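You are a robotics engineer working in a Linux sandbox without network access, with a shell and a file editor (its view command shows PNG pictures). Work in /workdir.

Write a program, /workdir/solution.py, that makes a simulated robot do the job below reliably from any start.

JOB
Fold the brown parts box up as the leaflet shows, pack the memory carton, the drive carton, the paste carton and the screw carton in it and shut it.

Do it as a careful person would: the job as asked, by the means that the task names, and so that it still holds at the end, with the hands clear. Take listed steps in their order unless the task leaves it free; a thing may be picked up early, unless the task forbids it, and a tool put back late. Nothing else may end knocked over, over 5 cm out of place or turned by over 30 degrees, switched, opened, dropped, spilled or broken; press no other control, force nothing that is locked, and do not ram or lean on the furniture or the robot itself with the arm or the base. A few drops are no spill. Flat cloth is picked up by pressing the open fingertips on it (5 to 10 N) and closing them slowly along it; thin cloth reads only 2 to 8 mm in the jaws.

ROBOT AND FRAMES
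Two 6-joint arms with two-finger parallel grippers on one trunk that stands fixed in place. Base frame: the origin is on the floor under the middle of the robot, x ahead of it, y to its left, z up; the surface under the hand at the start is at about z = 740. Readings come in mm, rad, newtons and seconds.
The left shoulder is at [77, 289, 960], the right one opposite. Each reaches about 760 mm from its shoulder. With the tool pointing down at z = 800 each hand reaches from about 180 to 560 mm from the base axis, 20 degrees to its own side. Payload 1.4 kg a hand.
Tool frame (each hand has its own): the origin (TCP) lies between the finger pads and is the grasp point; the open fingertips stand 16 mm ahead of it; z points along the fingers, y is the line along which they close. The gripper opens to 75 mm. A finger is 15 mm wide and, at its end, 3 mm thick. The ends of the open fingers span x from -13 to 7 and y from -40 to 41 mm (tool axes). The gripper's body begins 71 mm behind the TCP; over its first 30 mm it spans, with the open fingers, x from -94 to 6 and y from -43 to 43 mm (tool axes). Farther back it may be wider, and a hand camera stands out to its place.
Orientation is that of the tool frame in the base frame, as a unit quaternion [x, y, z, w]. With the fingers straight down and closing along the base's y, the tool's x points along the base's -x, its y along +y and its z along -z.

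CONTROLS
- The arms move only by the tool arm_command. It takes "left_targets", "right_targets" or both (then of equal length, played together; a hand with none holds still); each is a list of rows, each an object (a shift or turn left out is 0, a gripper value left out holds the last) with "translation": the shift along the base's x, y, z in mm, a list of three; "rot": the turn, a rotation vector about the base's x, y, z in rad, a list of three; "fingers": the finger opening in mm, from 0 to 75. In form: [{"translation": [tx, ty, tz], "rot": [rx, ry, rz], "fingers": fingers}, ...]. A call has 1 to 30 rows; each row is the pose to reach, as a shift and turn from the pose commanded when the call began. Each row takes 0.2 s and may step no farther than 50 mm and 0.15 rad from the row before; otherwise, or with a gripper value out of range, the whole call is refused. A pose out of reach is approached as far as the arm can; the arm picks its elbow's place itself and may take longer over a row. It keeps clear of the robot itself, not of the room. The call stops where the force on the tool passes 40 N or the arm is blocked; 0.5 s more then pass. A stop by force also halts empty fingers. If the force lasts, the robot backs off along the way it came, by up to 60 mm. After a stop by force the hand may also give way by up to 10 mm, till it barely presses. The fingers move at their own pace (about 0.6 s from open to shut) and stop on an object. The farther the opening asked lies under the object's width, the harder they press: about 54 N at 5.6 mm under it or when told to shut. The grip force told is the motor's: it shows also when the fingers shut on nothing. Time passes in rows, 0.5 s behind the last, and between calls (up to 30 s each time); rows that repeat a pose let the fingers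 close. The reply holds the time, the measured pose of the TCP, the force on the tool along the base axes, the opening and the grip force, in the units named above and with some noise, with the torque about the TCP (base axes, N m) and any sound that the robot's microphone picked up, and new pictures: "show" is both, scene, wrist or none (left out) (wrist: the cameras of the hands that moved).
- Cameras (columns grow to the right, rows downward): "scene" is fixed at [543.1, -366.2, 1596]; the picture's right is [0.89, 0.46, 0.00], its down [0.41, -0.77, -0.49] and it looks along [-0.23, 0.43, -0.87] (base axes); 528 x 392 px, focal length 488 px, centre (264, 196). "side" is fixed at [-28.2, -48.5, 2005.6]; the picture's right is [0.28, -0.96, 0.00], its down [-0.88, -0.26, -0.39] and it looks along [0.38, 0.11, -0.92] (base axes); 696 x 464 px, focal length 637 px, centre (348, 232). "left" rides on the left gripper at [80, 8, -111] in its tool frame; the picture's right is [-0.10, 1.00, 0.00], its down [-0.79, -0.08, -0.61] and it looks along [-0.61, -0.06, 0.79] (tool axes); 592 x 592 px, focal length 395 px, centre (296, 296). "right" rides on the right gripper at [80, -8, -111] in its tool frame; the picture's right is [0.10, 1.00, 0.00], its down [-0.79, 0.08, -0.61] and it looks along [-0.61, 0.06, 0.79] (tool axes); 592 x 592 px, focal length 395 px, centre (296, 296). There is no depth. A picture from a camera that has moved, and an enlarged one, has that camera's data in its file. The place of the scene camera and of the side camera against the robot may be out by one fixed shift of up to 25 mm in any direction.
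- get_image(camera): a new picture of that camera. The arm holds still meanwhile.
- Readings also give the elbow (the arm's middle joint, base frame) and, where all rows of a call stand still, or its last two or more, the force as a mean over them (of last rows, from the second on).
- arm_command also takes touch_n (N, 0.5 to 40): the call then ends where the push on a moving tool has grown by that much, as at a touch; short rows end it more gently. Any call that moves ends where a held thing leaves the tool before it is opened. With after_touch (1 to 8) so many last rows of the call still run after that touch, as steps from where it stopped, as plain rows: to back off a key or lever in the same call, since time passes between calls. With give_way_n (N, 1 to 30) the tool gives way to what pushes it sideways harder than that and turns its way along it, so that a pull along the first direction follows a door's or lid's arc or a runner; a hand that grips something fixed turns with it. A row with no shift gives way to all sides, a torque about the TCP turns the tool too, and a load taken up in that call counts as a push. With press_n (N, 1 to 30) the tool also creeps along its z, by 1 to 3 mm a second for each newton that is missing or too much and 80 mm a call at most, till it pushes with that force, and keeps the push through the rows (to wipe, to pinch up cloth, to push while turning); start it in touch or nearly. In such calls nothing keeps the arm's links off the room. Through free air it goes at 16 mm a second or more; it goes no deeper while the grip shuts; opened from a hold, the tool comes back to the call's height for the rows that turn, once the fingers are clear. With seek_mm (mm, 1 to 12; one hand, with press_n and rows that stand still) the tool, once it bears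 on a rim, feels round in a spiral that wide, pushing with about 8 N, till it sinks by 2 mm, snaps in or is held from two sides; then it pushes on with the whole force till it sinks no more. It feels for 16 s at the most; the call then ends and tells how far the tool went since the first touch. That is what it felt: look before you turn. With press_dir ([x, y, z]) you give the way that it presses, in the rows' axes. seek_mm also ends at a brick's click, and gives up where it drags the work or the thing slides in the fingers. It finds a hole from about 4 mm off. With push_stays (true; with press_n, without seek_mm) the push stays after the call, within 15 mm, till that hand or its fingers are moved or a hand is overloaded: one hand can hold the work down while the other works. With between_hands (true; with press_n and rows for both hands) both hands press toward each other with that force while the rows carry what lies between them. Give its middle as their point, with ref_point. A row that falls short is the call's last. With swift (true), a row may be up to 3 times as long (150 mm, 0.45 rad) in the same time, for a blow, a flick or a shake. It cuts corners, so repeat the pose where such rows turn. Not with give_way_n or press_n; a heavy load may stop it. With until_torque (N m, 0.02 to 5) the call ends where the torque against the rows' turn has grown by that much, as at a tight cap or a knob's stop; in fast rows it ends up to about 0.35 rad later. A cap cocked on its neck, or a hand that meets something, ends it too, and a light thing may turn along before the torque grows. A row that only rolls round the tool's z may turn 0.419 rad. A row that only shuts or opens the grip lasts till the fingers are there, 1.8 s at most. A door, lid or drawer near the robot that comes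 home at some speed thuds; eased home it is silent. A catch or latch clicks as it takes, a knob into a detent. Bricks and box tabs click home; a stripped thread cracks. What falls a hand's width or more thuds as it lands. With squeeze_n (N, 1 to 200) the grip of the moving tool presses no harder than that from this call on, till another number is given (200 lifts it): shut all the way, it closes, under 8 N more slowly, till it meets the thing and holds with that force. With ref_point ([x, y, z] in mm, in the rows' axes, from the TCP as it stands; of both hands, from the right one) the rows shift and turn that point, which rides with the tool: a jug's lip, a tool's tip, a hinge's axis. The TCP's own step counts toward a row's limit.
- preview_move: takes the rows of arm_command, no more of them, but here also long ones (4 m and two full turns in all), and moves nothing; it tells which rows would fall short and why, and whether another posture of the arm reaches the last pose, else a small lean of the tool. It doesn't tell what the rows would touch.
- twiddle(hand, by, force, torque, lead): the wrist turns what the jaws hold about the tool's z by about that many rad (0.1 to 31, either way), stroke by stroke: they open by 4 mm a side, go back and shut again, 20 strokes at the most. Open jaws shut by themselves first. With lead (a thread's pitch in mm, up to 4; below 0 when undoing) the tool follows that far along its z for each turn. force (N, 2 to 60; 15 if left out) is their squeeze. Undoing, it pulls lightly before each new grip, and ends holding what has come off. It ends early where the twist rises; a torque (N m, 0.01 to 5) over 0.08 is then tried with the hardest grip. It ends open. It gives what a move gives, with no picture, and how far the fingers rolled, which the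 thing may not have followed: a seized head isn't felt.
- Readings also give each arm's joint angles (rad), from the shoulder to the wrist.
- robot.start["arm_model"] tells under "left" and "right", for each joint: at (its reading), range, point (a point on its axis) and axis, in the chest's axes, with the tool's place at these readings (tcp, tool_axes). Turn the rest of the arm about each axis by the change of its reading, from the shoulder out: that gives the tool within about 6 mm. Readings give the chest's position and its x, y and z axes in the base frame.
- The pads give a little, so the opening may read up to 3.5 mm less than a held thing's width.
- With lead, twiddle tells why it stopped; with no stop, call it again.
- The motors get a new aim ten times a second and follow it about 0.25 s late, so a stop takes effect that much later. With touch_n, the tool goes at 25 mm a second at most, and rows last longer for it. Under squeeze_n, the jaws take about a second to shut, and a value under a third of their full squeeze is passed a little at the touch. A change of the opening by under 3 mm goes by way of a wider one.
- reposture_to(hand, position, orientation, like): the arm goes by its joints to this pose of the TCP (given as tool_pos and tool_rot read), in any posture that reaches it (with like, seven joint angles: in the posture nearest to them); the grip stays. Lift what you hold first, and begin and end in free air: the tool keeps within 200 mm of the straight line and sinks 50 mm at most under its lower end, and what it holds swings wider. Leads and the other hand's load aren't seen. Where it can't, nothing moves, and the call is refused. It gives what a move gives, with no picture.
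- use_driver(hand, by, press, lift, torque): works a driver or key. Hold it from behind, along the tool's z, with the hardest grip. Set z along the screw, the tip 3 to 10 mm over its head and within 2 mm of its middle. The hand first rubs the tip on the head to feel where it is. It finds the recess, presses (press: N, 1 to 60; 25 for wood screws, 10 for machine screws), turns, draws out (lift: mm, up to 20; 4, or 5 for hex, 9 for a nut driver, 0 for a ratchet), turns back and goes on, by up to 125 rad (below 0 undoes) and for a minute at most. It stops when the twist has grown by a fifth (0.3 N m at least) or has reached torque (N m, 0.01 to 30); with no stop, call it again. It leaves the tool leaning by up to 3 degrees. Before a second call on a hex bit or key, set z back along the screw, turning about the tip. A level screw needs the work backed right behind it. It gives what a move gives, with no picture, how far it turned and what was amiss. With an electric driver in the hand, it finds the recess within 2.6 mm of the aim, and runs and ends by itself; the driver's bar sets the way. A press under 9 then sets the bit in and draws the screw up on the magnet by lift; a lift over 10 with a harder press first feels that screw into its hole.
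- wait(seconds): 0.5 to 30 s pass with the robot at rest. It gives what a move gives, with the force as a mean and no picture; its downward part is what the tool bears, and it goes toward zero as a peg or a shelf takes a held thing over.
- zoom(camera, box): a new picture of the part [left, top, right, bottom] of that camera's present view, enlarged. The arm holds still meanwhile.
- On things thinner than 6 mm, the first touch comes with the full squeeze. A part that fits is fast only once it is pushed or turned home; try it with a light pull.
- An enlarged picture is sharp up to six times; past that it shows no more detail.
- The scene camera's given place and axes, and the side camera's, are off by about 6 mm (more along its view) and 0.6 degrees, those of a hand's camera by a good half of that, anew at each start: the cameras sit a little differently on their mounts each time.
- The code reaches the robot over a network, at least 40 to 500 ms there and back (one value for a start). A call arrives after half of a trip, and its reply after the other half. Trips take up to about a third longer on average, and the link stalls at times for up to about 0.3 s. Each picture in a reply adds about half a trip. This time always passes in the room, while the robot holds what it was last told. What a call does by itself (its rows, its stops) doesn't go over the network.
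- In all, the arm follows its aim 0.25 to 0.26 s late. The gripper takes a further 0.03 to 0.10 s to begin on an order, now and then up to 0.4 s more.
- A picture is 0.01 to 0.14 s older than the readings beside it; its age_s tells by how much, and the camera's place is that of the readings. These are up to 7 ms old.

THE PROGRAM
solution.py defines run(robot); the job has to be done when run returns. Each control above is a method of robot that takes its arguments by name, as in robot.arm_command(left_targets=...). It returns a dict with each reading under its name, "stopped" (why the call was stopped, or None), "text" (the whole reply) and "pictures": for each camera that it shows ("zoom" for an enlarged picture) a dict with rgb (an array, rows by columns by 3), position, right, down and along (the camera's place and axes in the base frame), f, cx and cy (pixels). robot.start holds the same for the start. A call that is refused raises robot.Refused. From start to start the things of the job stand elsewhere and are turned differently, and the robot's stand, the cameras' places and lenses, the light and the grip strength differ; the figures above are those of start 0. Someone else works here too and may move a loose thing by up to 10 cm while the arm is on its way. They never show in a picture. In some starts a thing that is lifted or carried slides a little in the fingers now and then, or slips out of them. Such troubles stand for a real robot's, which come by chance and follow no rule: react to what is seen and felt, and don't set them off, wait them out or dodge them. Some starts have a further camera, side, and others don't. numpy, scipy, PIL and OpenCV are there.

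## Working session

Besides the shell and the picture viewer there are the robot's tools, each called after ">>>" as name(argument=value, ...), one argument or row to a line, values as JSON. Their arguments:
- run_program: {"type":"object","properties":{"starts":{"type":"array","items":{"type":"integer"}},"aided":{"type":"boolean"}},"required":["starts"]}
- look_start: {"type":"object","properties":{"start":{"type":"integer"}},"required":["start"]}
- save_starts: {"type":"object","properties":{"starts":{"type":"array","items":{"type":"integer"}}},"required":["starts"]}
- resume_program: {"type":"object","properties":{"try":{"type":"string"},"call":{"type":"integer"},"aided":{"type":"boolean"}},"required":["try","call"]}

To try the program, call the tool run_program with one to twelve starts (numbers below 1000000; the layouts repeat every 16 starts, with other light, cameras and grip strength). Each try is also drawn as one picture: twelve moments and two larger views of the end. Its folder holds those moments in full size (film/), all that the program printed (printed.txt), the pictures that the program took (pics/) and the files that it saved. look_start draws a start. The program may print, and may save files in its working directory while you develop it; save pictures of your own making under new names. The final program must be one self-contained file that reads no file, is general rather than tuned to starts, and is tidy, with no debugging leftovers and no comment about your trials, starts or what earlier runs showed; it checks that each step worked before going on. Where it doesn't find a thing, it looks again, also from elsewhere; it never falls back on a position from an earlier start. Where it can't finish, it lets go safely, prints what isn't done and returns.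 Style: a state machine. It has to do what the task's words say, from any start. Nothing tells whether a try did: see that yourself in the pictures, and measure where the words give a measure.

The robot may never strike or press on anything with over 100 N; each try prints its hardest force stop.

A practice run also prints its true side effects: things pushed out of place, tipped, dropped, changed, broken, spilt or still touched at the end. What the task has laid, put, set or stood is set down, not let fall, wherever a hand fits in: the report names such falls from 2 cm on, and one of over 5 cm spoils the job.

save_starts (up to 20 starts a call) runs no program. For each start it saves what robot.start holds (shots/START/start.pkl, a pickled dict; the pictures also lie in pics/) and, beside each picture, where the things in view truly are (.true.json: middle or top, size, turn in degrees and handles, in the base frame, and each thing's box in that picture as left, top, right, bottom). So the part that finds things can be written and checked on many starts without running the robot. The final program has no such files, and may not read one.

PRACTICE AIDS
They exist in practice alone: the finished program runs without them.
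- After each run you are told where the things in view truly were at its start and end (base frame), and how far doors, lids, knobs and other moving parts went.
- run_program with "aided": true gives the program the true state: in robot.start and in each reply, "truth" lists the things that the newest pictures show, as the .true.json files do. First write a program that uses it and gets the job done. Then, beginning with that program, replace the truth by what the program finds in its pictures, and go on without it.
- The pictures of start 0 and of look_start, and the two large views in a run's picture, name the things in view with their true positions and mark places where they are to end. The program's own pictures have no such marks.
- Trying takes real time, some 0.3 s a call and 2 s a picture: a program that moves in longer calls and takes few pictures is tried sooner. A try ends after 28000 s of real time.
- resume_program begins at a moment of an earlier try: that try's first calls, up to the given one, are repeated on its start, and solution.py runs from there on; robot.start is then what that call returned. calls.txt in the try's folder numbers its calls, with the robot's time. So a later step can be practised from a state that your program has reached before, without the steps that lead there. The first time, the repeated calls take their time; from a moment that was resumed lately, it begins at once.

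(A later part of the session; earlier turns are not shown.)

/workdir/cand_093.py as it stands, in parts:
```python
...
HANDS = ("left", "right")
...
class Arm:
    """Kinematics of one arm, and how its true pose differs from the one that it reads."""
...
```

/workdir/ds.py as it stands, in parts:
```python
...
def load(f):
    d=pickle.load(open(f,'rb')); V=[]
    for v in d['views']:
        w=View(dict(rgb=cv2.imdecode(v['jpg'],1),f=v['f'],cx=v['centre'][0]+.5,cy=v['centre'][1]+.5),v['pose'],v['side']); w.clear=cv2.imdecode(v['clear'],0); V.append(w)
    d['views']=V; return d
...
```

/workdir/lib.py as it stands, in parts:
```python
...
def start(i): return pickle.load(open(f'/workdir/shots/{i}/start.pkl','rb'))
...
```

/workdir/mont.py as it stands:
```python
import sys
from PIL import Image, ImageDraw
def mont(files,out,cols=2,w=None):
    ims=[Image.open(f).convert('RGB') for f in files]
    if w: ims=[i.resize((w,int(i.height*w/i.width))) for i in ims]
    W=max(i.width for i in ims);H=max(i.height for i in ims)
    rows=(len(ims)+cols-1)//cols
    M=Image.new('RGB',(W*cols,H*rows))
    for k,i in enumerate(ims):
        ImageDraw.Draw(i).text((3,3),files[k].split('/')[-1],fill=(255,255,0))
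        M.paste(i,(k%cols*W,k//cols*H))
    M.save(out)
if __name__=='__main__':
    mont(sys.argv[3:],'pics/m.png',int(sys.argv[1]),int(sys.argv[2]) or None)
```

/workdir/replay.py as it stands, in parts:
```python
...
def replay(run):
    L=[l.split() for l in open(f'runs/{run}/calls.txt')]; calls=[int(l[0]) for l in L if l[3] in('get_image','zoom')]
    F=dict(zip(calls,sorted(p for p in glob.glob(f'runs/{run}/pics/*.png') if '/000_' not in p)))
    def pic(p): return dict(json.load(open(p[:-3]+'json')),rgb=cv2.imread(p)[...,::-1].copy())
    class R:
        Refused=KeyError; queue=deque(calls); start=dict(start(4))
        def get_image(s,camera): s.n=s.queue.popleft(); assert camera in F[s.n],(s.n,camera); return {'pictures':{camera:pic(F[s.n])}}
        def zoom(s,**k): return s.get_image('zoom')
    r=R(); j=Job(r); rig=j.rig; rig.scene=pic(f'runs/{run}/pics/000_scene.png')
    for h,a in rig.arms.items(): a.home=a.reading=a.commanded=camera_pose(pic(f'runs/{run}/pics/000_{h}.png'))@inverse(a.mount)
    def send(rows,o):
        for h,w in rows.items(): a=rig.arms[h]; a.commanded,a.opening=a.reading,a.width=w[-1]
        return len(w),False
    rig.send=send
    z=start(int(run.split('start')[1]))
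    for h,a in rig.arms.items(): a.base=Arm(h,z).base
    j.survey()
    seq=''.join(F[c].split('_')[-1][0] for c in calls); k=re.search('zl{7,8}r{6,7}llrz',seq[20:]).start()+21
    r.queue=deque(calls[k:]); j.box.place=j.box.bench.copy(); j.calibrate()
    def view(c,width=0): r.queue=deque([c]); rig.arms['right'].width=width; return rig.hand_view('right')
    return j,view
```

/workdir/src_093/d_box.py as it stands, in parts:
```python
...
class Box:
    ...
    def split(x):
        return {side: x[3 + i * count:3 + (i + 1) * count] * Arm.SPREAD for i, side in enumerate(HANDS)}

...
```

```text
start 164: the program ran to its end; ended at 1078 s after 590 calls; force stops 0; side effects: none; picture: runs/093_start164/film.png
truly, at the start (base frame, mm): brown parts box middle [432.0, 163.0, 741.0], turned 3.0 degrees; memory carton middle [314.0, -54.0, 749.0], turned 180.0 degrees; brown parts box inside top [432.0, 165.0, 743.0], turned 3.0 degrees; drive carton middle [576.0, -72.0, 749.0], turned 109.0 degrees; paste carton middle [497.0, -112.0, 750.0], turned -138.0 degrees; screw carton middle [299.0, -158.0, 750.0], turned -164.0 degrees; thumb screw middle [333.0, -550.0, 789.0], turned -90.0 degrees; red shroud middle [375.0, -470.0, 787.0], turned -90.0 degrees; black fan middle [375.0, -506.0, 775.0], turned -90.0 degrees; thumb screw middle [417.0, -550.0, 789.0], turned -90.0 degrees; black fan middle [375.0, -434.0, 775.0], turned -90.0 degrees; thumb screw middle [333.0, -390.0, 789.0], turned -90.0 degrees; graphics card middle [371.0, -467.0, 766.0], turned -90.0 degrees; thumb screw middle [417.0, -390.0, 789.0], turned -90.0 degrees; brown parts box left side middle [321.0, 158.0, 741.0], turned to 0.0 degrees (shut 90.0, open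 0.0); brown parts box left back ear middle [317.0, 253.0, 741.0], turned to 0.0 degrees (shut 90.0, open 0.0)
truly, at the end (base frame, mm): brown parts box middle [396.0, 54.0, 741.0], turned 0.0 degrees; memory carton middle [422.0, 80.0, 752.0], turned -179.0 degrees; brown parts box inside top [396.0, 56.0, 743.0], turned 0.0 degrees; drive carton middle [352.0, 81.0, 752.0], turned -91.0 degrees; paste carton middle [367.0, 26.0, 753.0], turned 180.0 degrees; screw carton middle [435.0, 24.0, 753.0], turned -91.0 degrees; brown parts box wall top middle [395.0, -15.0, 791.0], turned to 80.5 degrees (shut 90.0, open 0.0); brown parts box left front ear middle [338.0, -14.0, 766.0], turned to 89.6 degrees (shut 90.0, open 0.0); brown parts box front wall middle [395.0, -18.0, 766.0], turned to 89.5 degrees (shut 90.0, open 0.0); brown parts box inner wall middle [395.0, -11.0, 767.0], turned to 98.6 degrees (shut 90.0, open 0.0); brown parts box left back ear middle [336.0, 122.0, 766.0], turned to 89.7 degrees (shut 90.0, open 0.0); brown parts box lid flap middle [395.0, -6.0, 768.0], turned to 86.1 degrees (shut 90.0, open 0.0); brown parts box back wall middle [396.0, 127.0, 766.0], turned to 87.5 degrees (shut 90.0, open 0.0); brown parts box lid middle [396.0, 61.0, 789.0], turned to 93.6 degrees (shut 90.0, open 0.0); brown parts box left lid wing middle [316.0, 59.0, 771.0], turned to 96.4 degrees (shut 90.0, open 0.0); brown parts box left side middle [309.0, 54.0, 766.0], turned to 89.4 degrees (shut 90.0, open 0.0)
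truly, parts that move: brown parts box left side turns from 90 (shut) to 0 (open) degrees: 0 at the start, 0 to 147 on the way, 89.4 at the end; brown parts box left back ear turns from 90 (shut) to 0 (open) degrees: 0 at the start, -25.1 to 157.1 on the way, 89.7 at the end; brown parts box back wall turns from 90 (shut) to 0 (open) degrees: -0 at the start, -0.7 to 90.5 on the way, 87.5 at the end; brown parts box left front ear turns from 90 (shut) to 0 (open) degrees: -0 at the start, -29.1 to 153.9 on the way, 89.6 at the end; brown parts box front wall turns from 90 (shut) to 0 (open) degrees: -0 at the start, -0.2 to 90.5 on the way, 89.5 at the end; brown parts box left lid wing turns from 90 (shut) to 0 (open) degrees: 0 at the start, 0 to 164.7 on the way, 96.4 at the end; brown parts box lid turns from 90 (shut) to 0 (open) degrees: -0 at the start, -0.5 to 93.6 on the way, 93.6 at the end; brown parts box wall top turns from 90 (shut) to 0 (open) degrees: -0 at the start, -0 to 98.1 on the way, 80.5 at the end
The box is folded, packed and shut.

start 165: the program ran to its end; ended at 1173 s after 606 calls; force stops 0; side effects: none; picture: runs/093_start165/film.png
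truly, at the start (base frame, mm): brown parts box middle [476.0, 196.0, 741.0], turned 5.0 degrees; memory carton middle [658.0, -131.0, 749.0], turned -38.0 degrees; brown parts box inside top [475.0, 198.0, 743.0], turned 5.0 degrees; drive carton middle [455.0, -109.0, 749.0], turned 174.0 degrees; paste carton middle [392.0, -31.0, 750.0], turned 144.0 degrees; screw carton middle [551.0, -116.0, 750.0], turned 126.0 degrees; thumb screw middle [383.0, -500.0, 789.0], turned -90.0 degrees; thumb screw middle [467.0, -500.0, 789.0], turned -90.0 degrees; black fan middle [425.0, -456.0, 775.0], turned -90.0 degrees; red shroud middle [425.0, -420.0, 787.0], turned -90.0 degrees; brown parts box left side middle [365.0, 186.0, 741.0], turned to 0.0 degrees (shut 90.0, open 0.0); brown parts box left front ear middle [374.0, 89.0, 741.0], turned to -0.0 degrees (shut 90.0, open 0.0); graphics card middle [421.0, -417.0, 766.0], turned -90.0 degrees; black fan middle [425.0, -384.0, 775.0], turned -90.0 degrees; thumb screw middle [383.0, -340.0, 789.0], turned -90.0 degrees; brown parts box left back ear middle [356.0, 281.0, 741.0], turned to 0.0 degrees (shut 90.0, open 0.0)
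truly, at the end (base frame, mm): brown parts box middle [436.0, 55.0, 741.0], turned 0.0 degrees; memory carton middle [463.0, 83.0, 752.0], turned 0.0 degrees; brown parts box inside top [436.0, 57.0, 743.0], turned 0.0 degrees; drive carton middle [394.0, 87.0, 752.0], turned -88.0 degrees; paste carton middle [409.0, 30.0, 753.0], turned 0.0 degrees; screw carton middle [478.0, 25.0, 753.0], turned -91.0 degrees; brown parts box left front ear middle [379.0, -13.0, 766.0], turned to 89.6 degrees (shut 90.0, open 0.0); brown parts box wall top middle [436.0, -14.0, 791.0], turned to 80.6 degrees (shut 90.0, open 0.0); brown parts box left back ear middle [377.0, 123.0, 766.0], turned to 89.6 degrees (shut 90.0, open 0.0); brown parts box front wall middle [436.0, -17.0, 766.0], turned to 89.5 degrees (shut 90.0, open 0.0); brown parts box lid flap middle [436.0, -5.0, 771.0], turned to 87.2 degrees (shut 90.0, open 0.0); brown parts box inner wall middle [436.0, -10.0, 767.0], turned to 98.4 degrees (shut 90.0, open 0.0); brown parts box left lid wing middle [357.0, 59.0, 772.0], turned to 97.0 degrees (shut 90.0, open 0.0); brown parts box left side middle [350.0, 55.0, 766.0], turned to 89.2 degrees (shut 90.0, open 0.0); yellow tray middle [405.0, -230.0, 752.0], turned -90.0 degrees; brown parts box back wall middle [436.0, 128.0, 766.0], turned to 87.5 degrees (shut 90.0, open 0.0)
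truly, parts that move: brown parts box left side turns from 90 (shut) to 0 (open) degrees: 0 at the start, 0 to 147.3 on the way, 89.2 at the end; brown parts box left front ear turns from 90 (shut) to 0 (open) degrees: -0 at the start, -30.5 to 156.4 on the way, 89.6 at the end; brown parts box left back ear turns from 90 (shut) to 0 (open) degrees: 0 at the start, -26.7 to 155.7 on the way, 89.6 at the end; brown parts box front wall turns from 90 (shut) to 0 (open) degrees: -0 at the start, -0.3 to 90.5 on the way, 89.5 at the end; brown parts box back wall turns from 90 (shut) to 0 (open) degrees: -0 at the start, -0.9 to 90.5 on the way, 87.5 at the end; brown parts box wall top turns from 90 (shut) to 0 (open) degrees: -0 at the start, -0.1 to 97.9 on the way, 80.6 at the end; brown parts box inner wall turns from 90 (shut) to 0 (open) degrees: -0 at the start, -0 to 103.3 on the way, 98.4 at the end; brown parts box left lid wing turns from 90 (shut) to 0 (open) degrees: 0 at the start, 0 to 165.6 on the way, 97 at the end
The box is folded, packed and shut.

start 166: the program ran to its end; ended at 1316 s after 660 calls; force stops 0; side effects: none; picture: runs/093_start166/film.png
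truly, at the start (base frame, mm): brown parts box middle [504.0, 215.0, 741.0], turned -1.0 degrees; memory carton middle [578.0, -2.0, 749.0], turned -85.0 degrees; brown parts box inside top [504.0, 217.0, 743.0], turned -1.0 degrees; drive carton middle [429.0, -104.0, 749.0], turned 42.0 degrees; paste carton middle [681.0, -44.0, 750.0], turned 170.0 degrees; screw carton middle [702.0, -162.0, 750.0], turned 10.0 degrees; thumb screw middle [433.0, -500.0, 789.0], turned -90.0 degrees; brown parts box left side middle [393.0, 217.0, 741.0], turned to 0.0 degrees (shut 90.0, open 0.0); black fan middle [475.0, -456.0, 775.0], turned -90.0 degrees; red shroud middle [475.0, -420.0, 787.0], turned -90.0 degrees; thumb screw middle [517.0, -500.0, 789.0], turned -90.0 degrees; thumb screw middle [433.0, -340.0, 789.0], turned -90.0 degrees; brown parts box left front ear middle [391.0, 120.0, 741.0], turned to -0.0 degrees (shut 90.0, open 0.0); brown parts box left back ear middle [395.0, 313.0, 741.0], turned to 0.0 degrees (shut 90.0, open 0.0); black fan middle [475.0, -384.0, 775.0], turned -90.0 degrees; graphics card middle [471.0, -417.0, 766.0], turned -90.0 degrees
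truly, at the end (base frame, mm): brown parts box middle [437.0, 54.0, 741.0], turned 0.0 degrees; memory carton middle [467.0, 79.0, 752.0], turned -180.0 degrees; brown parts box inside top [437.0, 56.0, 743.0], turned 0.0 degrees; drive carton middle [400.0, 82.0, 752.0], turned 90.0 degrees; paste carton middle [410.0, 27.0, 753.0], turned 180.0 degrees; screw carton middle [482.0, 25.0, 753.0], turned 89.0 degrees; brown parts box left front ear middle [380.0, -14.0, 766.0], turned to 89.6 degrees (shut 90.0, open 0.0); brown parts box wall top middle [437.0, -14.0, 791.0], turned to 81.5 degrees (shut 90.0, open 0.0); brown parts box left back ear middle [378.0, 123.0, 766.0], turned to 89.6 degrees (shut 90.0, open 0.0); brown parts box front wall middle [437.0, -18.0, 766.0], turned to 89.5 degrees (shut 90.0, open 0.0); brown parts box lid flap middle [437.0, -6.0, 770.0], turned to 87.1 degrees (shut 90.0, open 0.0); brown parts box inner wall middle [437.0, -11.0, 767.0], turned to 97.6 degrees (shut 90.0, open 0.0); brown parts box left lid wing middle [357.0, 58.0, 772.0], turned to 96.8 degrees (shut 90.0, open 0.0); brown parts box left side middle [350.0, 54.0, 766.0], turned to 89.2 degrees (shut 90.0, open 0.0); brown parts box back wall middle [437.0, 127.0, 766.0], turned to 87.5 degrees (shut 90.0, open 0.0); brown parts box lid middle [437.0, 61.0, 790.0], turned to 92.6 degrees (shut 90.0, open 0.0)
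truly, parts that move: brown parts box left side turns from 90 (shut) to 0 (open) degrees: 0 at the start, 0 to 146.8 on the way, 89.2 at the end; brown parts box left front ear turns from 90 (shut) to 0 (open) degrees: -0 at the start, -27.9 to 149.5 on the way, 89.6 at the end; brown parts box left back ear turns from 90 (shut) to 0 (open) degrees: 0 at the start, -26 to 157.7 on the way, 89.6 at the end; brown parts box front wall turns from 90 (shut) to 0 (open) degrees: -0 at the start, -0.2 to 90.5 on the way, 89.5 at the end; brown parts box back wall turns from 90 (shut) to 0 (open) degrees: -0 at the start, -0.9 to 90.5 on the way, 87.5 at the end; brown parts box left lid wing turns from 90 (shut) to 0 (open) degrees: 0 at the start, 0 to 165 on the way, 96.8 at the end; brown parts box wall top turns from 90 (shut) to 0 (open) degrees: -0 at the start, -0.1 to 98.1 on the way, 81.5 at the end; brown parts box inner wall turns from 90 (shut) to 0 (open) degrees: -0 at the start, -0 to 103.5 on the way, 97.6 at the end
The box is folded, packed and shut.

start 167: the program ran to its end; ended at 1154 s after 623 calls; force stops 0; side effects: none; picture: runs/093_start167/film.png
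truly, at the start (base frame, mm): brown parts box middle [470.0, 292.0, 741.0], turned -2.0 degrees; memory carton middle [410.0, -62.0, 749.0], turned 116.0 degrees; brown parts box inside top [470.0, 294.0, 743.0], turned -2.0 degrees; drive carton middle [405.0, 80.0, 749.0], turned 30.0 degrees; paste carton middle [587.0, 46.0, 750.0], turned 2.0 degrees; screw carton middle [567.0, -95.0, 750.0], turned 63.0 degrees; thumb screw middle [383.0, -450.0, 789.0], turned -90.0 degrees; thumb screw middle [467.0, -450.0, 789.0], turned -90.0 degrees; black fan middle [425.0, -406.0, 775.0], turned -90.0 degrees; red shroud middle [425.0, -370.0, 787.0], turned -90.0 degrees; brown parts box left side middle [359.0, 297.0, 741.0], turned to 0.0 degrees (shut 90.0, open 0.0); graphics card middle [421.0, -367.0, 766.0], turned -90.0 degrees; black fan middle [425.0, -334.0, 775.0], turned -90.0 degrees; thumb screw middle [383.0, -290.0, 789.0], turned -90.0 degrees; brown parts box left front ear middle [355.0, 199.0, 741.0], turned to -0.0 degrees (shut 90.0, open 0.0); brown parts box left back ear middle [363.0, 392.0, 741.0], turned to 0.0 degrees (shut 90.0, open 0.0)
truly, at the end (base frame, mm): brown parts box middle [436.0, 55.0, 741.0], turned -1.0 degrees; memory carton middle [462.0, 81.0, 752.0], turned 0.0 degrees; brown parts box inside top [436.0, 57.0, 743.0], turned -1.0 degrees; drive carton middle [395.0, 85.0, 752.0], turned 89.0 degrees; paste carton middle [408.0, 29.0, 753.0], turned -1.0 degrees; screw carton middle [477.0, 29.0, 753.0], turned 88.0 degrees; brown parts box left front ear middle [378.0, -13.0, 766.0], turned to 89.6 degrees (shut 90.0, open 0.0); brown parts box wall top middle [436.0, -13.0, 791.0], turned to 81.8 degrees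 (shut 90.0, open 0.0); brown parts box left back ear middle [378.0, 124.0, 766.0], turned to 89.6 degrees (shut 90.0, open 0.0); yellow tray middle [405.0, -180.0, 752.0], turned -90.0 degrees; thumb screw middle [383.0, -290.0, 789.0], turned -90.0 degrees; brown parts box front wall middle [436.0, -17.0, 766.0], turned to 89.5 degrees (shut 90.0, open 0.0); brown parts box lid flap middle [436.0, -5.0, 770.0], turned to 87.0 degrees (shut 90.0, open 0.0); brown parts box inner wall middle [436.0, -9.0, 767.0], turned to 97.3 degrees (shut 90.0, open 0.0); brown parts box left lid wing middle [356.0, 60.0, 772.0], turned to 95.9 degrees (shut 90.0, open 0.0); brown parts box left side middle [349.0, 56.0, 766.0], turned to 89.2 degrees (shut 90.0, open 0.0)
truly, parts that move: brown parts box left side turns from 90 (shut) to 0 (open) degrees: 0 at the start, 0 to 147.5 on the way, 89.2 at the end; brown parts box left front ear turns from 90 (shut) to 0 (open) degrees: -0 at the start, -31.3 to 152 on the way, 89.6 at the end; brown parts box left back ear turns from 90 (shut) to 0 (open) degrees: 0 at the start, -27.2 to 155.5 on the way, 89.6 at the end; brown parts box front wall turns from 90 (shut) to 0 (open) degrees: -0 at the start, -0.3 to 90.5 on the way, 89.5 at the end; brown parts box back wall turns from 90 (shut) to 0 (open) degrees: -0 at the start, -0.9 to 90.6 on the way, 87.5 at the end; brown parts box wall top turns from 90 (shut) to 0 (open) degrees: -0 at the start, -0.1 to 98 on the way, 81.8 at the end; brown parts box inner wall turns from 90 (shut) to 0 (open) degrees: -0 at the start, -0 to 102.9 on the way, 97.3 at the end; brown parts box left lid wing turns from 90 (shut) to 0 (open) degrees: 0 at the start, 0 to 163.9 on the way, 95.9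 at the end
The box is folded, packed and shut.

start 169: the program ran to its end; ended at 906 s after 493 calls; force stops 0; side effects: none; picture: runs/093_start169/film.png
truly, at the start (base frame, mm): brown parts box middle [435.0, 215.0, 741.0], turned 8.0 degrees; memory carton middle [308.0, 13.0, 749.0], turned 118.0 degrees; brown parts box inside top [434.0, 217.0, 743.0], turned 8.0 degrees; drive carton middle [399.0, -25.0, 749.0], turned -86.0 degrees; paste carton middle [490.0, -35.0, 750.0], turned -128.0 degrees; screw carton middle [554.0, -127.0, 750.0], turned 116.0 degrees; thumb screw middle [333.0, -450.0, 789.0], turned -90.0 degrees; brown parts box left side middle [325.0, 200.0, 741.0], turned to 0.0 degrees (shut 90.0, open 0.0); red shroud middle [375.0, -370.0, 787.0], turned -90.0 degrees; black fan middle [375.0, -406.0, 775.0], turned -90.0 degrees; brown parts box left back ear middle [312.0, 295.0, 741.0], turned to 0.0 degrees (shut 90.0, open 0.0); thumb screw middle [417.0, -450.0, 789.0], turned -90.0 degrees; thumb screw middle [333.0, -290.0, 789.0], turned -90.0 degrees; black fan middle [375.0, -334.0, 775.0], turned -90.0 degrees; brown parts box left front ear middle [338.0, 104.0, 741.0], turned to -0.0 degrees (shut 90.0, open 0.0); graphics card middle [371.0, -367.0, 766.0], turned -90.0 degrees
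truly, at the end (base frame, mm): brown parts box middle [393.0, 75.0, 787.0], turned 0.0 degrees; memory carton middle [526.0, -266.0, 749.0], turned 90.0 degrees; brown parts box inside top [393.0, 77.0, 787.0], turned 0.0 degrees; drive carton middle [380.0, -76.0, 749.0], turned -180.0 degrees; paste carton middle [453.0, -98.0, 750.0], turned -90.0 degrees; screw carton middle [554.0, -127.0, 750.0], turned 116.0 degrees; brown parts box left front ear middle [336.0, 38.0, 850.0], turned to 89.6 degrees (shut 90.0, open 0.0); brown parts box front wall middle [394.0, 35.0, 852.0], turned to 89.5 degrees (shut 90.0, open 0.0); brown parts box wall top middle [393.0, 54.0, 869.0], turned to 80.8 degrees (shut 90.0, open 0.0); brown parts box inner wall middle [394.0, 42.0, 848.0], turned to 98.3 degrees (shut 90.0, open 0.0); brown parts box left lid wing middle [293.0, 249.0, 746.0], turned to 14.2 degrees (shut 90.0, open 0.0); brown parts box right front ear middle [451.0, 39.0, 850.0], turned to 89.6 degrees (shut 90.0, open 0.0); brown parts box left side middle [306.0, 90.0, 806.0], turned to 88.7 degrees (shut 90.0, open 0.0); yellow tray middle [355.0, -180.0, 752.0], turned -90.0 degrees; brown parts box left back ear middle [334.0, 143.0, 763.0], turned to 89.9 degrees (shut 90.0, open 0.0); thumb screw middle [333.0, -290.0, 789.0], turned -90.0 degrees
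truly, parts that move: brown parts box left side turns from 90 (shut) to 0 (open) degrees: 0 at the start, 0 to 147 on the way, 88.7 at the end; brown parts box left back ear turns from 90 (shut) to 0 (open) degrees: 0 at the start, -26.2 to 157.1 on the way, 89.9 at the end; brown parts box left front ear turns from 90 (shut) to 0 (open) degrees: -0 at the start, -28.7 to 152.1 on the way, 89.6 at the end; brown parts box back wall turns from 90 (shut) to 0 (open) degrees: -0 at the start, -0.9 to 90.5 on the way, 39.5 at the end; brown parts box front wall turns from 90 (shut) to 0 (open) degrees: -0 at the start, -0.2 to 90.5 on the way, 89.5 at the end; brown parts box left lid wing turns from 90 (shut) to 0 (open) degrees: 0 at the start, 0 to 33.8 on the way, 14.2 at the end; brown parts box wall top turns from 90 (shut) to 0 (open) degrees: -0 at the start, -0.1 to 97.9 on the way, 80.8 at the end; brown parts box right side turns from 90 (shut) to 0 (open) degrees: 0 at the start, 0 to 148.1 on the way, 88.7 at the end
While trying to clear room for folding: the fingers missed the drive carton
While trying to fold the right lid wing: a move of the right hand was cut short
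While trying to fold the right lid wing: a move of the right hand was cut short
While trying to fold the right lid wing: a move of the right hand was cut short
While trying to fold the right lid wing: a move of the right hand was cut short
While trying to fold the right lid wing: a move of the right hand was cut short
While trying to fold the right lid wing: a move of the right hand was cut short
Not done: fold the right lid wing, fold the left lid wing, fold the lid flap, stand the box on its floor, find the cartons, pack the memory carton, pack the drive carton, pack the paste carton, pack the screw carton, see that all is in, shut the lid

start 182: the program ran to its end; ended at 1293 s after 649 calls; force stops 0; side effects: none; picture: runs/093_start182/film.png
truly, at the start (base frame, mm): brown parts box middle [504.0, 215.0, 741.0], turned -1.0 degrees; memory carton middle [578.0, -2.0, 749.0], turned -85.0 degrees; brown parts box inside top [504.0, 217.0, 743.0], turned -1.0 degrees; drive carton middle [429.0, -104.0, 749.0], turned 42.0 degrees; paste carton middle [681.0, -44.0, 750.0], turned 170.0 degrees; screw carton middle [702.0, -162.0, 750.0], turned 10.0 degrees; thumb screw middle [433.0, -500.0, 789.0], turned -90.0 degrees; thumb screw middle [433.0, -340.0, 789.0], turned -90.0 degrees; red shroud middle [475.0, -420.0, 787.0], turned -90.0 degrees; brown parts box left front ear middle [391.0, 120.0, 741.0], turned to -0.0 degrees (shut 90.0, open 0.0); brown parts box left side middle [393.0, 217.0, 741.0], turned to 0.0 degrees (shut 90.0, open 0.0); black fan middle [475.0, -456.0, 775.0], turned -90.0 degrees; black fan middle [475.0, -384.0, 775.0], turned -90.0 degrees; graphics card middle [471.0, -417.0, 766.0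], turned -90.0 degrees; thumb screw middle [517.0, -500.0, 789.0], turned -90.0 degrees; brown parts box left back ear middle [395.0, 313.0, 741.0], turned to 0.0 degrees (shut 90.0, open 0.0)
truly, at the end (base frame, mm): brown parts box middle [438.0, 59.0, 741.0], turned 0.0 degrees; memory carton middle [464.0, 83.0, 752.0], turned 180.0 degrees; brown parts box inside top [438.0, 60.0, 743.0], turned 0.0 degrees; drive carton middle [397.0, 88.0, 752.0], turned 90.0 degrees; paste carton middle [407.0, 32.0, 753.0], turned 180.0 degrees; screw carton middle [481.0, 28.0, 753.0], turned 89.0 degrees; brown parts box wall top middle [437.0, -10.0, 791.0], turned to 81.0 degrees (shut 90.0, open 0.0); brown parts box left front ear middle [380.0, -9.0, 766.0], turned to 89.6 degrees (shut 90.0, open 0.0); brown parts box left back ear middle [379.0, 127.0, 766.0], turned to 89.6 degrees (shut 90.0, open 0.0); brown parts box front wall middle [437.0, -13.0, 766.0], turned to 89.5 degrees (shut 90.0, open 0.0); brown parts box lid flap middle [437.0, -2.0, 771.0], turned to 87.4 degrees (shut 90.0, open 0.0); brown parts box inner wall middle [437.0, -6.0, 767.0], turned to 98.0 degrees (shut 90.0, open 0.0); brown parts box left lid wing middle [358.0, 63.0, 773.0], turned to 97.2 degrees (shut 90.0, open 0.0); brown parts box left side middle [351.0, 59.0, 766.0], turned to 89.2 degrees (shut 90.0, open 0.0); brown parts box back wall middle [438.0, 131.0, 766.0], turned to 87.4 degrees (shut 90.0, open 0.0); brown parts box lid middle [438.0, 66.0, 791.0], turned to 92.2 degrees (shut 90.0, open 0.0)
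truly, parts that move: brown parts box left front ear turns from 90 (shut) to 0 (open) degrees: -0 at the start, -30.1 to 149.7 on the way, 89.6 at the end; brown parts box left side turns from 90 (shut) to 0 (open) degrees: 0 at the start, 0 to 147.2 on the way, 89.2 at the end; brown parts box left back ear turns from 90 (shut) to 0 (open) degrees: 0 at the start, -27.2 to 158.2 on the way, 89.6 at the end; brown parts box front wall turns from 90 (shut) to 0 (open) degrees: -0 at the start, -0.3 to 90.5 on the way, 89.5 at the end; brown parts box wall top turns from 90 (shut) to 0 (open) degrees: -0 at the start, -0 to 98.1 on the way, 81 at the end; brown parts box inner wall turns from 90 (shut) to 0 (open) degrees: -0 at the start, -0.1 to 102.6 on the way, 98 at the end; brown parts box left lid wing turns from 90 (shut) to 0 (open) degrees: 0 at the start, 0 to 165.5 on the way, 97.2 at the end; brown parts box back wall turns from 90 (shut) to 0 (open) degrees: -0 at the start, -0.9 to 90.6 on the way, 87.4 at the end
The box is folded, packed and shut.
```

```bash
cd /workdir; sed -n 420,493p runs/093_start169/calls.txt | awk '{printf "%s:%s:%s ",$1,$2,substr($4,1,3)}'; head -3 runs/093_start169/calls.txt; python3 mont.py 3 560 $(ls runs/093_start169/pics/*.png | tail -3)
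```

```text
420:773.0:get 421:773.2:get 422:773.4:zoo 423:776.4:arm 424:776.6:get 425:777.7:arm 426:780.4:arm 427:783.6:arm 428:785.1:arm 429:786.5:arm 430:788.3:arm 431:792.7:arm 432:801.4:wai 433:804.7:arm 434:807.2:arm 435:810.3:arm 436:812.0:arm 437:815.1:arm 438:815.2:get 439:815.4:get 440:815.6:zoo 441:823.0:arm 442:823.1:get 443:824.3:arm 444:825.5:arm 445:829.0:arm 446:829.8:rep 447:830.0:get 448:830.2:get 449:830.4:zoo 450:838.1:arm 451:838.2:get 452:839.3:arm 453:840.6:arm 454:844.1:arm 455:844.9:rep 456:845.1:get 457:845.3:get 458:845.5:zoo 459:853.7:arm 460:853.8:get 461:855.0:arm 462:856.2:arm 463:859.7:arm 464:860.5:rep 465:860.7:get 466:860.9:get 467:861.1:zoo 468:869.1:arm 469:869.2:get 470:870.5:arm 471:871.7:arm 472:875.2:arm 473:876.0:rep 474:876.1:get 475:876.4:get 476:876.6:zoo 477:884.3:arm 478:884.4:get 479:885.5:arm 480:889.0:arm 481:889.9:rep 482:890.0:get 483:890.2:get 484:890.4:zoo 485:898.0:arm 486:898.1:get 487:899.3:arm 488:900.5:arm 489:904.0:arm 490:904.9:rep 491:905.0:get 492:905.2:get 493:905.4:zoo 1 3.2 s arm_command
2 5.7 s arm_command
3 5.8 s get_image
```

View /workdir/pics/m.png

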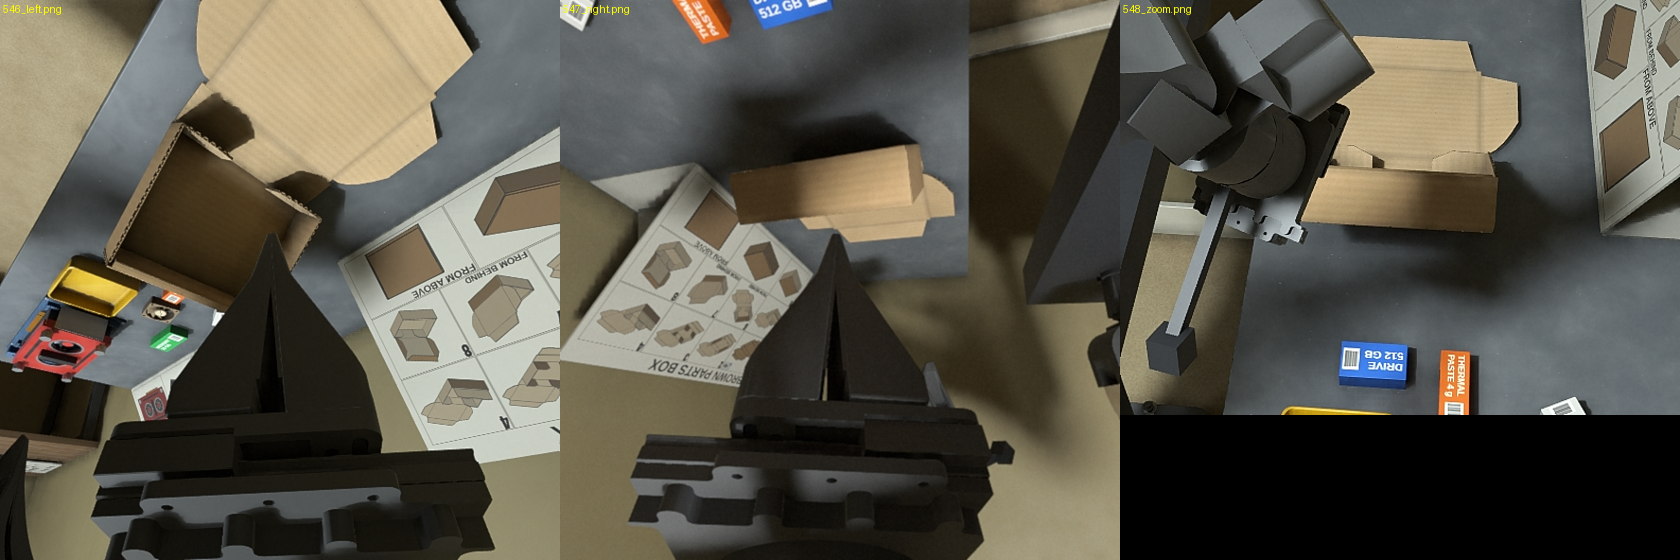

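```bash
cd /workdir && cat > solution.py <<'E'
def run(robot):
    print(robot.start["stopped"]); print(robot.start["text"])
E
```

```text
(no output)
```

>>> resume_program(
  try="093_start169",
  call=443,
)

```text
start 169: the program ran to its end; ended at 824 s after 0 calls; force stops 0; side effects: none; picture: runs/094_start169/film.png
truly, at the start (base frame, mm): brown parts box middle [435.0, 215.0, 741.0], turned 8.0 degrees; memory carton middle [308.0, 13.0, 749.0], turned 118.0 degrees; brown parts box inside top [434.0, 217.0, 743.0], turned 8.0 degrees; drive carton middle [399.0, -25.0, 749.0], turned -86.0 degrees; paste carton middle [490.0, -35.0, 750.0], turned -128.0 degrees; screw carton middle [554.0, -127.0, 750.0], turned 116.0 degrees; thumb screw middle [333.0, -450.0, 789.0], turned -90.0 degrees; brown parts box left side middle [325.0, 200.0, 741.0], turned to 0.0 degrees (shut 90.0, open 0.0); red shroud middle [375.0, -370.0, 787.0], turned -90.0 degrees; black fan middle [375.0, -406.0, 775.0], turned -90.0 degrees; brown parts box left back ear middle [312.0, 295.0, 741.0], turned to 0.0 degrees (shut 90.0, open 0.0); thumb screw middle [417.0, -450.0, 789.0], turned -90.0 degrees; thumb screw middle [333.0, -290.0, 789.0], turned -90.0 degrees; black fan middle [375.0, -334.0, 775.0], turned -90.0 degrees; brown parts box left front ear middle [338.0, 104.0, 741.0], turned to -0.0 degrees (shut 90.0, open 0.0); graphics card middle [371.0, -367.0, 766.0], turned -90.0 degrees
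truly, at the end (base frame, mm): brown parts box middle [393.0, 75.0, 787.0], turned 0.0 degrees; memory carton middle [526.0, -266.0, 749.0], turned 90.0 degrees; brown parts box inside top [393.0, 77.0, 787.0], turned 0.0 degrees; drive carton middle [380.0, -76.0, 749.0], turned -180.0 degrees; paste carton middle [453.0, -98.0, 750.0], turned -90.0 degrees; screw carton middle [554.0, -127.0, 750.0], turned 116.0 degrees; brown parts box left back ear middle [334.0, 143.0, 763.0], turned to 89.9 degrees (shut 90.0, open 0.0); brown parts box left side middle [306.0, 90.0, 806.0], turned to 88.7 degrees (shut 90.0, open 0.0); brown parts box back wall middle [393.0, 155.0, 742.0], turned to 39.5 degrees (shut 90.0, open 0.0); brown parts box lid middle [393.0, 246.0, 742.0], turned to -0.0 degrees (shut 90.0, open 0.0); brown parts box left lid wing middle [293.0, 249.0, 746.0], turned to 14.2 degrees (shut 90.0, open 0.0); brown parts box wall top middle [393.0, 54.0, 869.0], turned to 80.8 degrees (shut 90.0, open 0.0); brown parts box right back ear middle [453.0, 144.0, 763.0], turned to 90.3 degrees (shut 90.0, open 0.0); brown parts box inner wall middle [394.0, 42.0, 848.0], turned to 98.3 degrees (shut 90.0, open 0.0); brown parts box left front ear middle [336.0, 38.0, 850.0], turned to 89.6 degrees (shut 90.0, open 0.0); brown parts box front wall middle [394.0, 35.0, 852.0], turned to 89.5 degrees (shut 90.0, open 0.0)
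truly, parts that move: brown parts box left side turns from 90 (shut) to 0 (open) degrees: 0 at the start, 0 to 147 on the way, 88.7 at the end; brown parts box left back ear turns from 90 (shut) to 0 (open) degrees: 0 at the start, -26.2 to 157.1 on the way, 89.9 at the end; brown parts box left front ear turns from 90 (shut) to 0 (open) degrees: -0 at the start, -28.7 to 152.1 on the way, 89.6 at the end; brown parts box back wall turns from 90 (shut) to 0 (open) degrees: -0 at the start, -0.9 to 90.5 on the way, 39.5 at the end; brown parts box front wall turns from 90 (shut) to 0 (open) degrees: -0 at the start, -0.2 to 90.5 on the way, 89.5 at the end; brown parts box left lid wing turns from 90 (shut) to 0 (open) degrees: 0 at the start, 0 to 33.8 on the way, 14.2 at the end; brown parts box wall top turns from 90 (shut) to 0 (open) degrees: -0 at the start, -0.1 to 97.9 on the way, 80.8 at the end; brown parts box right side turns from 90 (shut) to 0 (open) degrees: 0 at the start, 0 to 148.1 on the way, 88.7 at the end
None
clock: 824.3
left_tool_pos: [309.4, 261.6, 994.5]
left_tool_rot: [0.337, 0.93, -0.054, 0.137]
left_force: [1.7, -0.8, 0.2]
left_moment: [0.03, 0.0, 0.02]
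left_grip_width: 0.0
left_grip_force: 39.5
left_joint angles: [0.136, -0.159, 0.0, 1.901, 1.154, 1.408, -0.541]
left_elbow: [38.1, 303.0, 1221.1]
right_tool_pos: [352.2, 217.8, 885.6]
right_tool_rot: [0.043, 0.94, 0.295, 0.166]
right_force: [-0.7, -1.4, 1.5]
right_moment: [-0.03, 0.03, 0.01]
right_grip_width: 0.0
right_grip_force: 42.2
right_joint angles: [0.988, 0.81, 0.0, 1.237, 0.405, 1.555, 1.084]
right_elbow: [176.0, -123.9, 1142.1]
right hand out of reach, approached as far as the arm can: row 2 (row 2: the arm would meet the other arm; short by 14.0 mm and 0.0 rad)
right joints allow a turn about the tool's z of: [0.873, 0.0]
chest position: [0.3, -0.1, 959.9]
chest axes: [[1.0, 0.0, 0.0], [0.0, 1.0, 0.0], [0.0, 0.0, 1.0]]
```

```bash
cd /workdir && cp cand_093.py solution.py && cat > errs2.py <<'E'
from replay import *
E={}
import sys
for r in sorted(glob.glob('runs/08[78]_*')+glob.glob('runs/093_*'))[int(sys.argv[1])::2]:
    try: j,v=replay(r[5:]); E[int(r.split('start')[1])]={h:a.errors for h,a in j.rig.arms.items()}|{'bench':j.box.bench[0]}
    except Exception as x: print(r,repr(x)[:80])
pickle.dump(E,open(f'/tmp/E{sys.argv[1]}.pkl','wb'))
E
python3 - <<'E'
from lib import *
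print({tuple(Arm(h,start(i)).base) for i in list(range(16))+[150,151] for h in HANDS})
E
sed -i "s/    z=start(int(run.split('start')\[1\]))/    z=start(4)/" replay.py; (python3 errs2.py 0 & python3 errs2.py 1; wait); grep -n "def clearance" -B1 -A8 src/d_box.py; python3 -c "
import pickle
E={**pickle.load(open('/tmp/E0.pkl','rb')),**pickle.load(open('/tmp/E1.pkl','rb'))}; pickle.dump(E,open('errors2.pkl','wb')); print(len(E),169 in E,len(pickle.load(open('errors.pkl','rb'))))"
```

```text
{(np.float64(60.0), np.float64(-300.0), np.float64(960.0)), (np.float64(60.0), np.float64(300.0), np.float64(960.0))}
159-
160:    def clearance(self, side):
161-        """The height at which a hand passes over the box. The right one stays in front of the lid."""
162-        return max(75.0, *(corners[:, 2].max() + 24 for name, corners in self.corners().items()
163-                           if side == "left" or "lid" not in name))
164-
165-
166-def match_blank(view, centre, reach, yaws, cell=4.0):
167-    """Where the flat blank's outline fits a picture best: (score, x, y, yaw)."""
168-    half = int(330 / cell)
36 True 8
```

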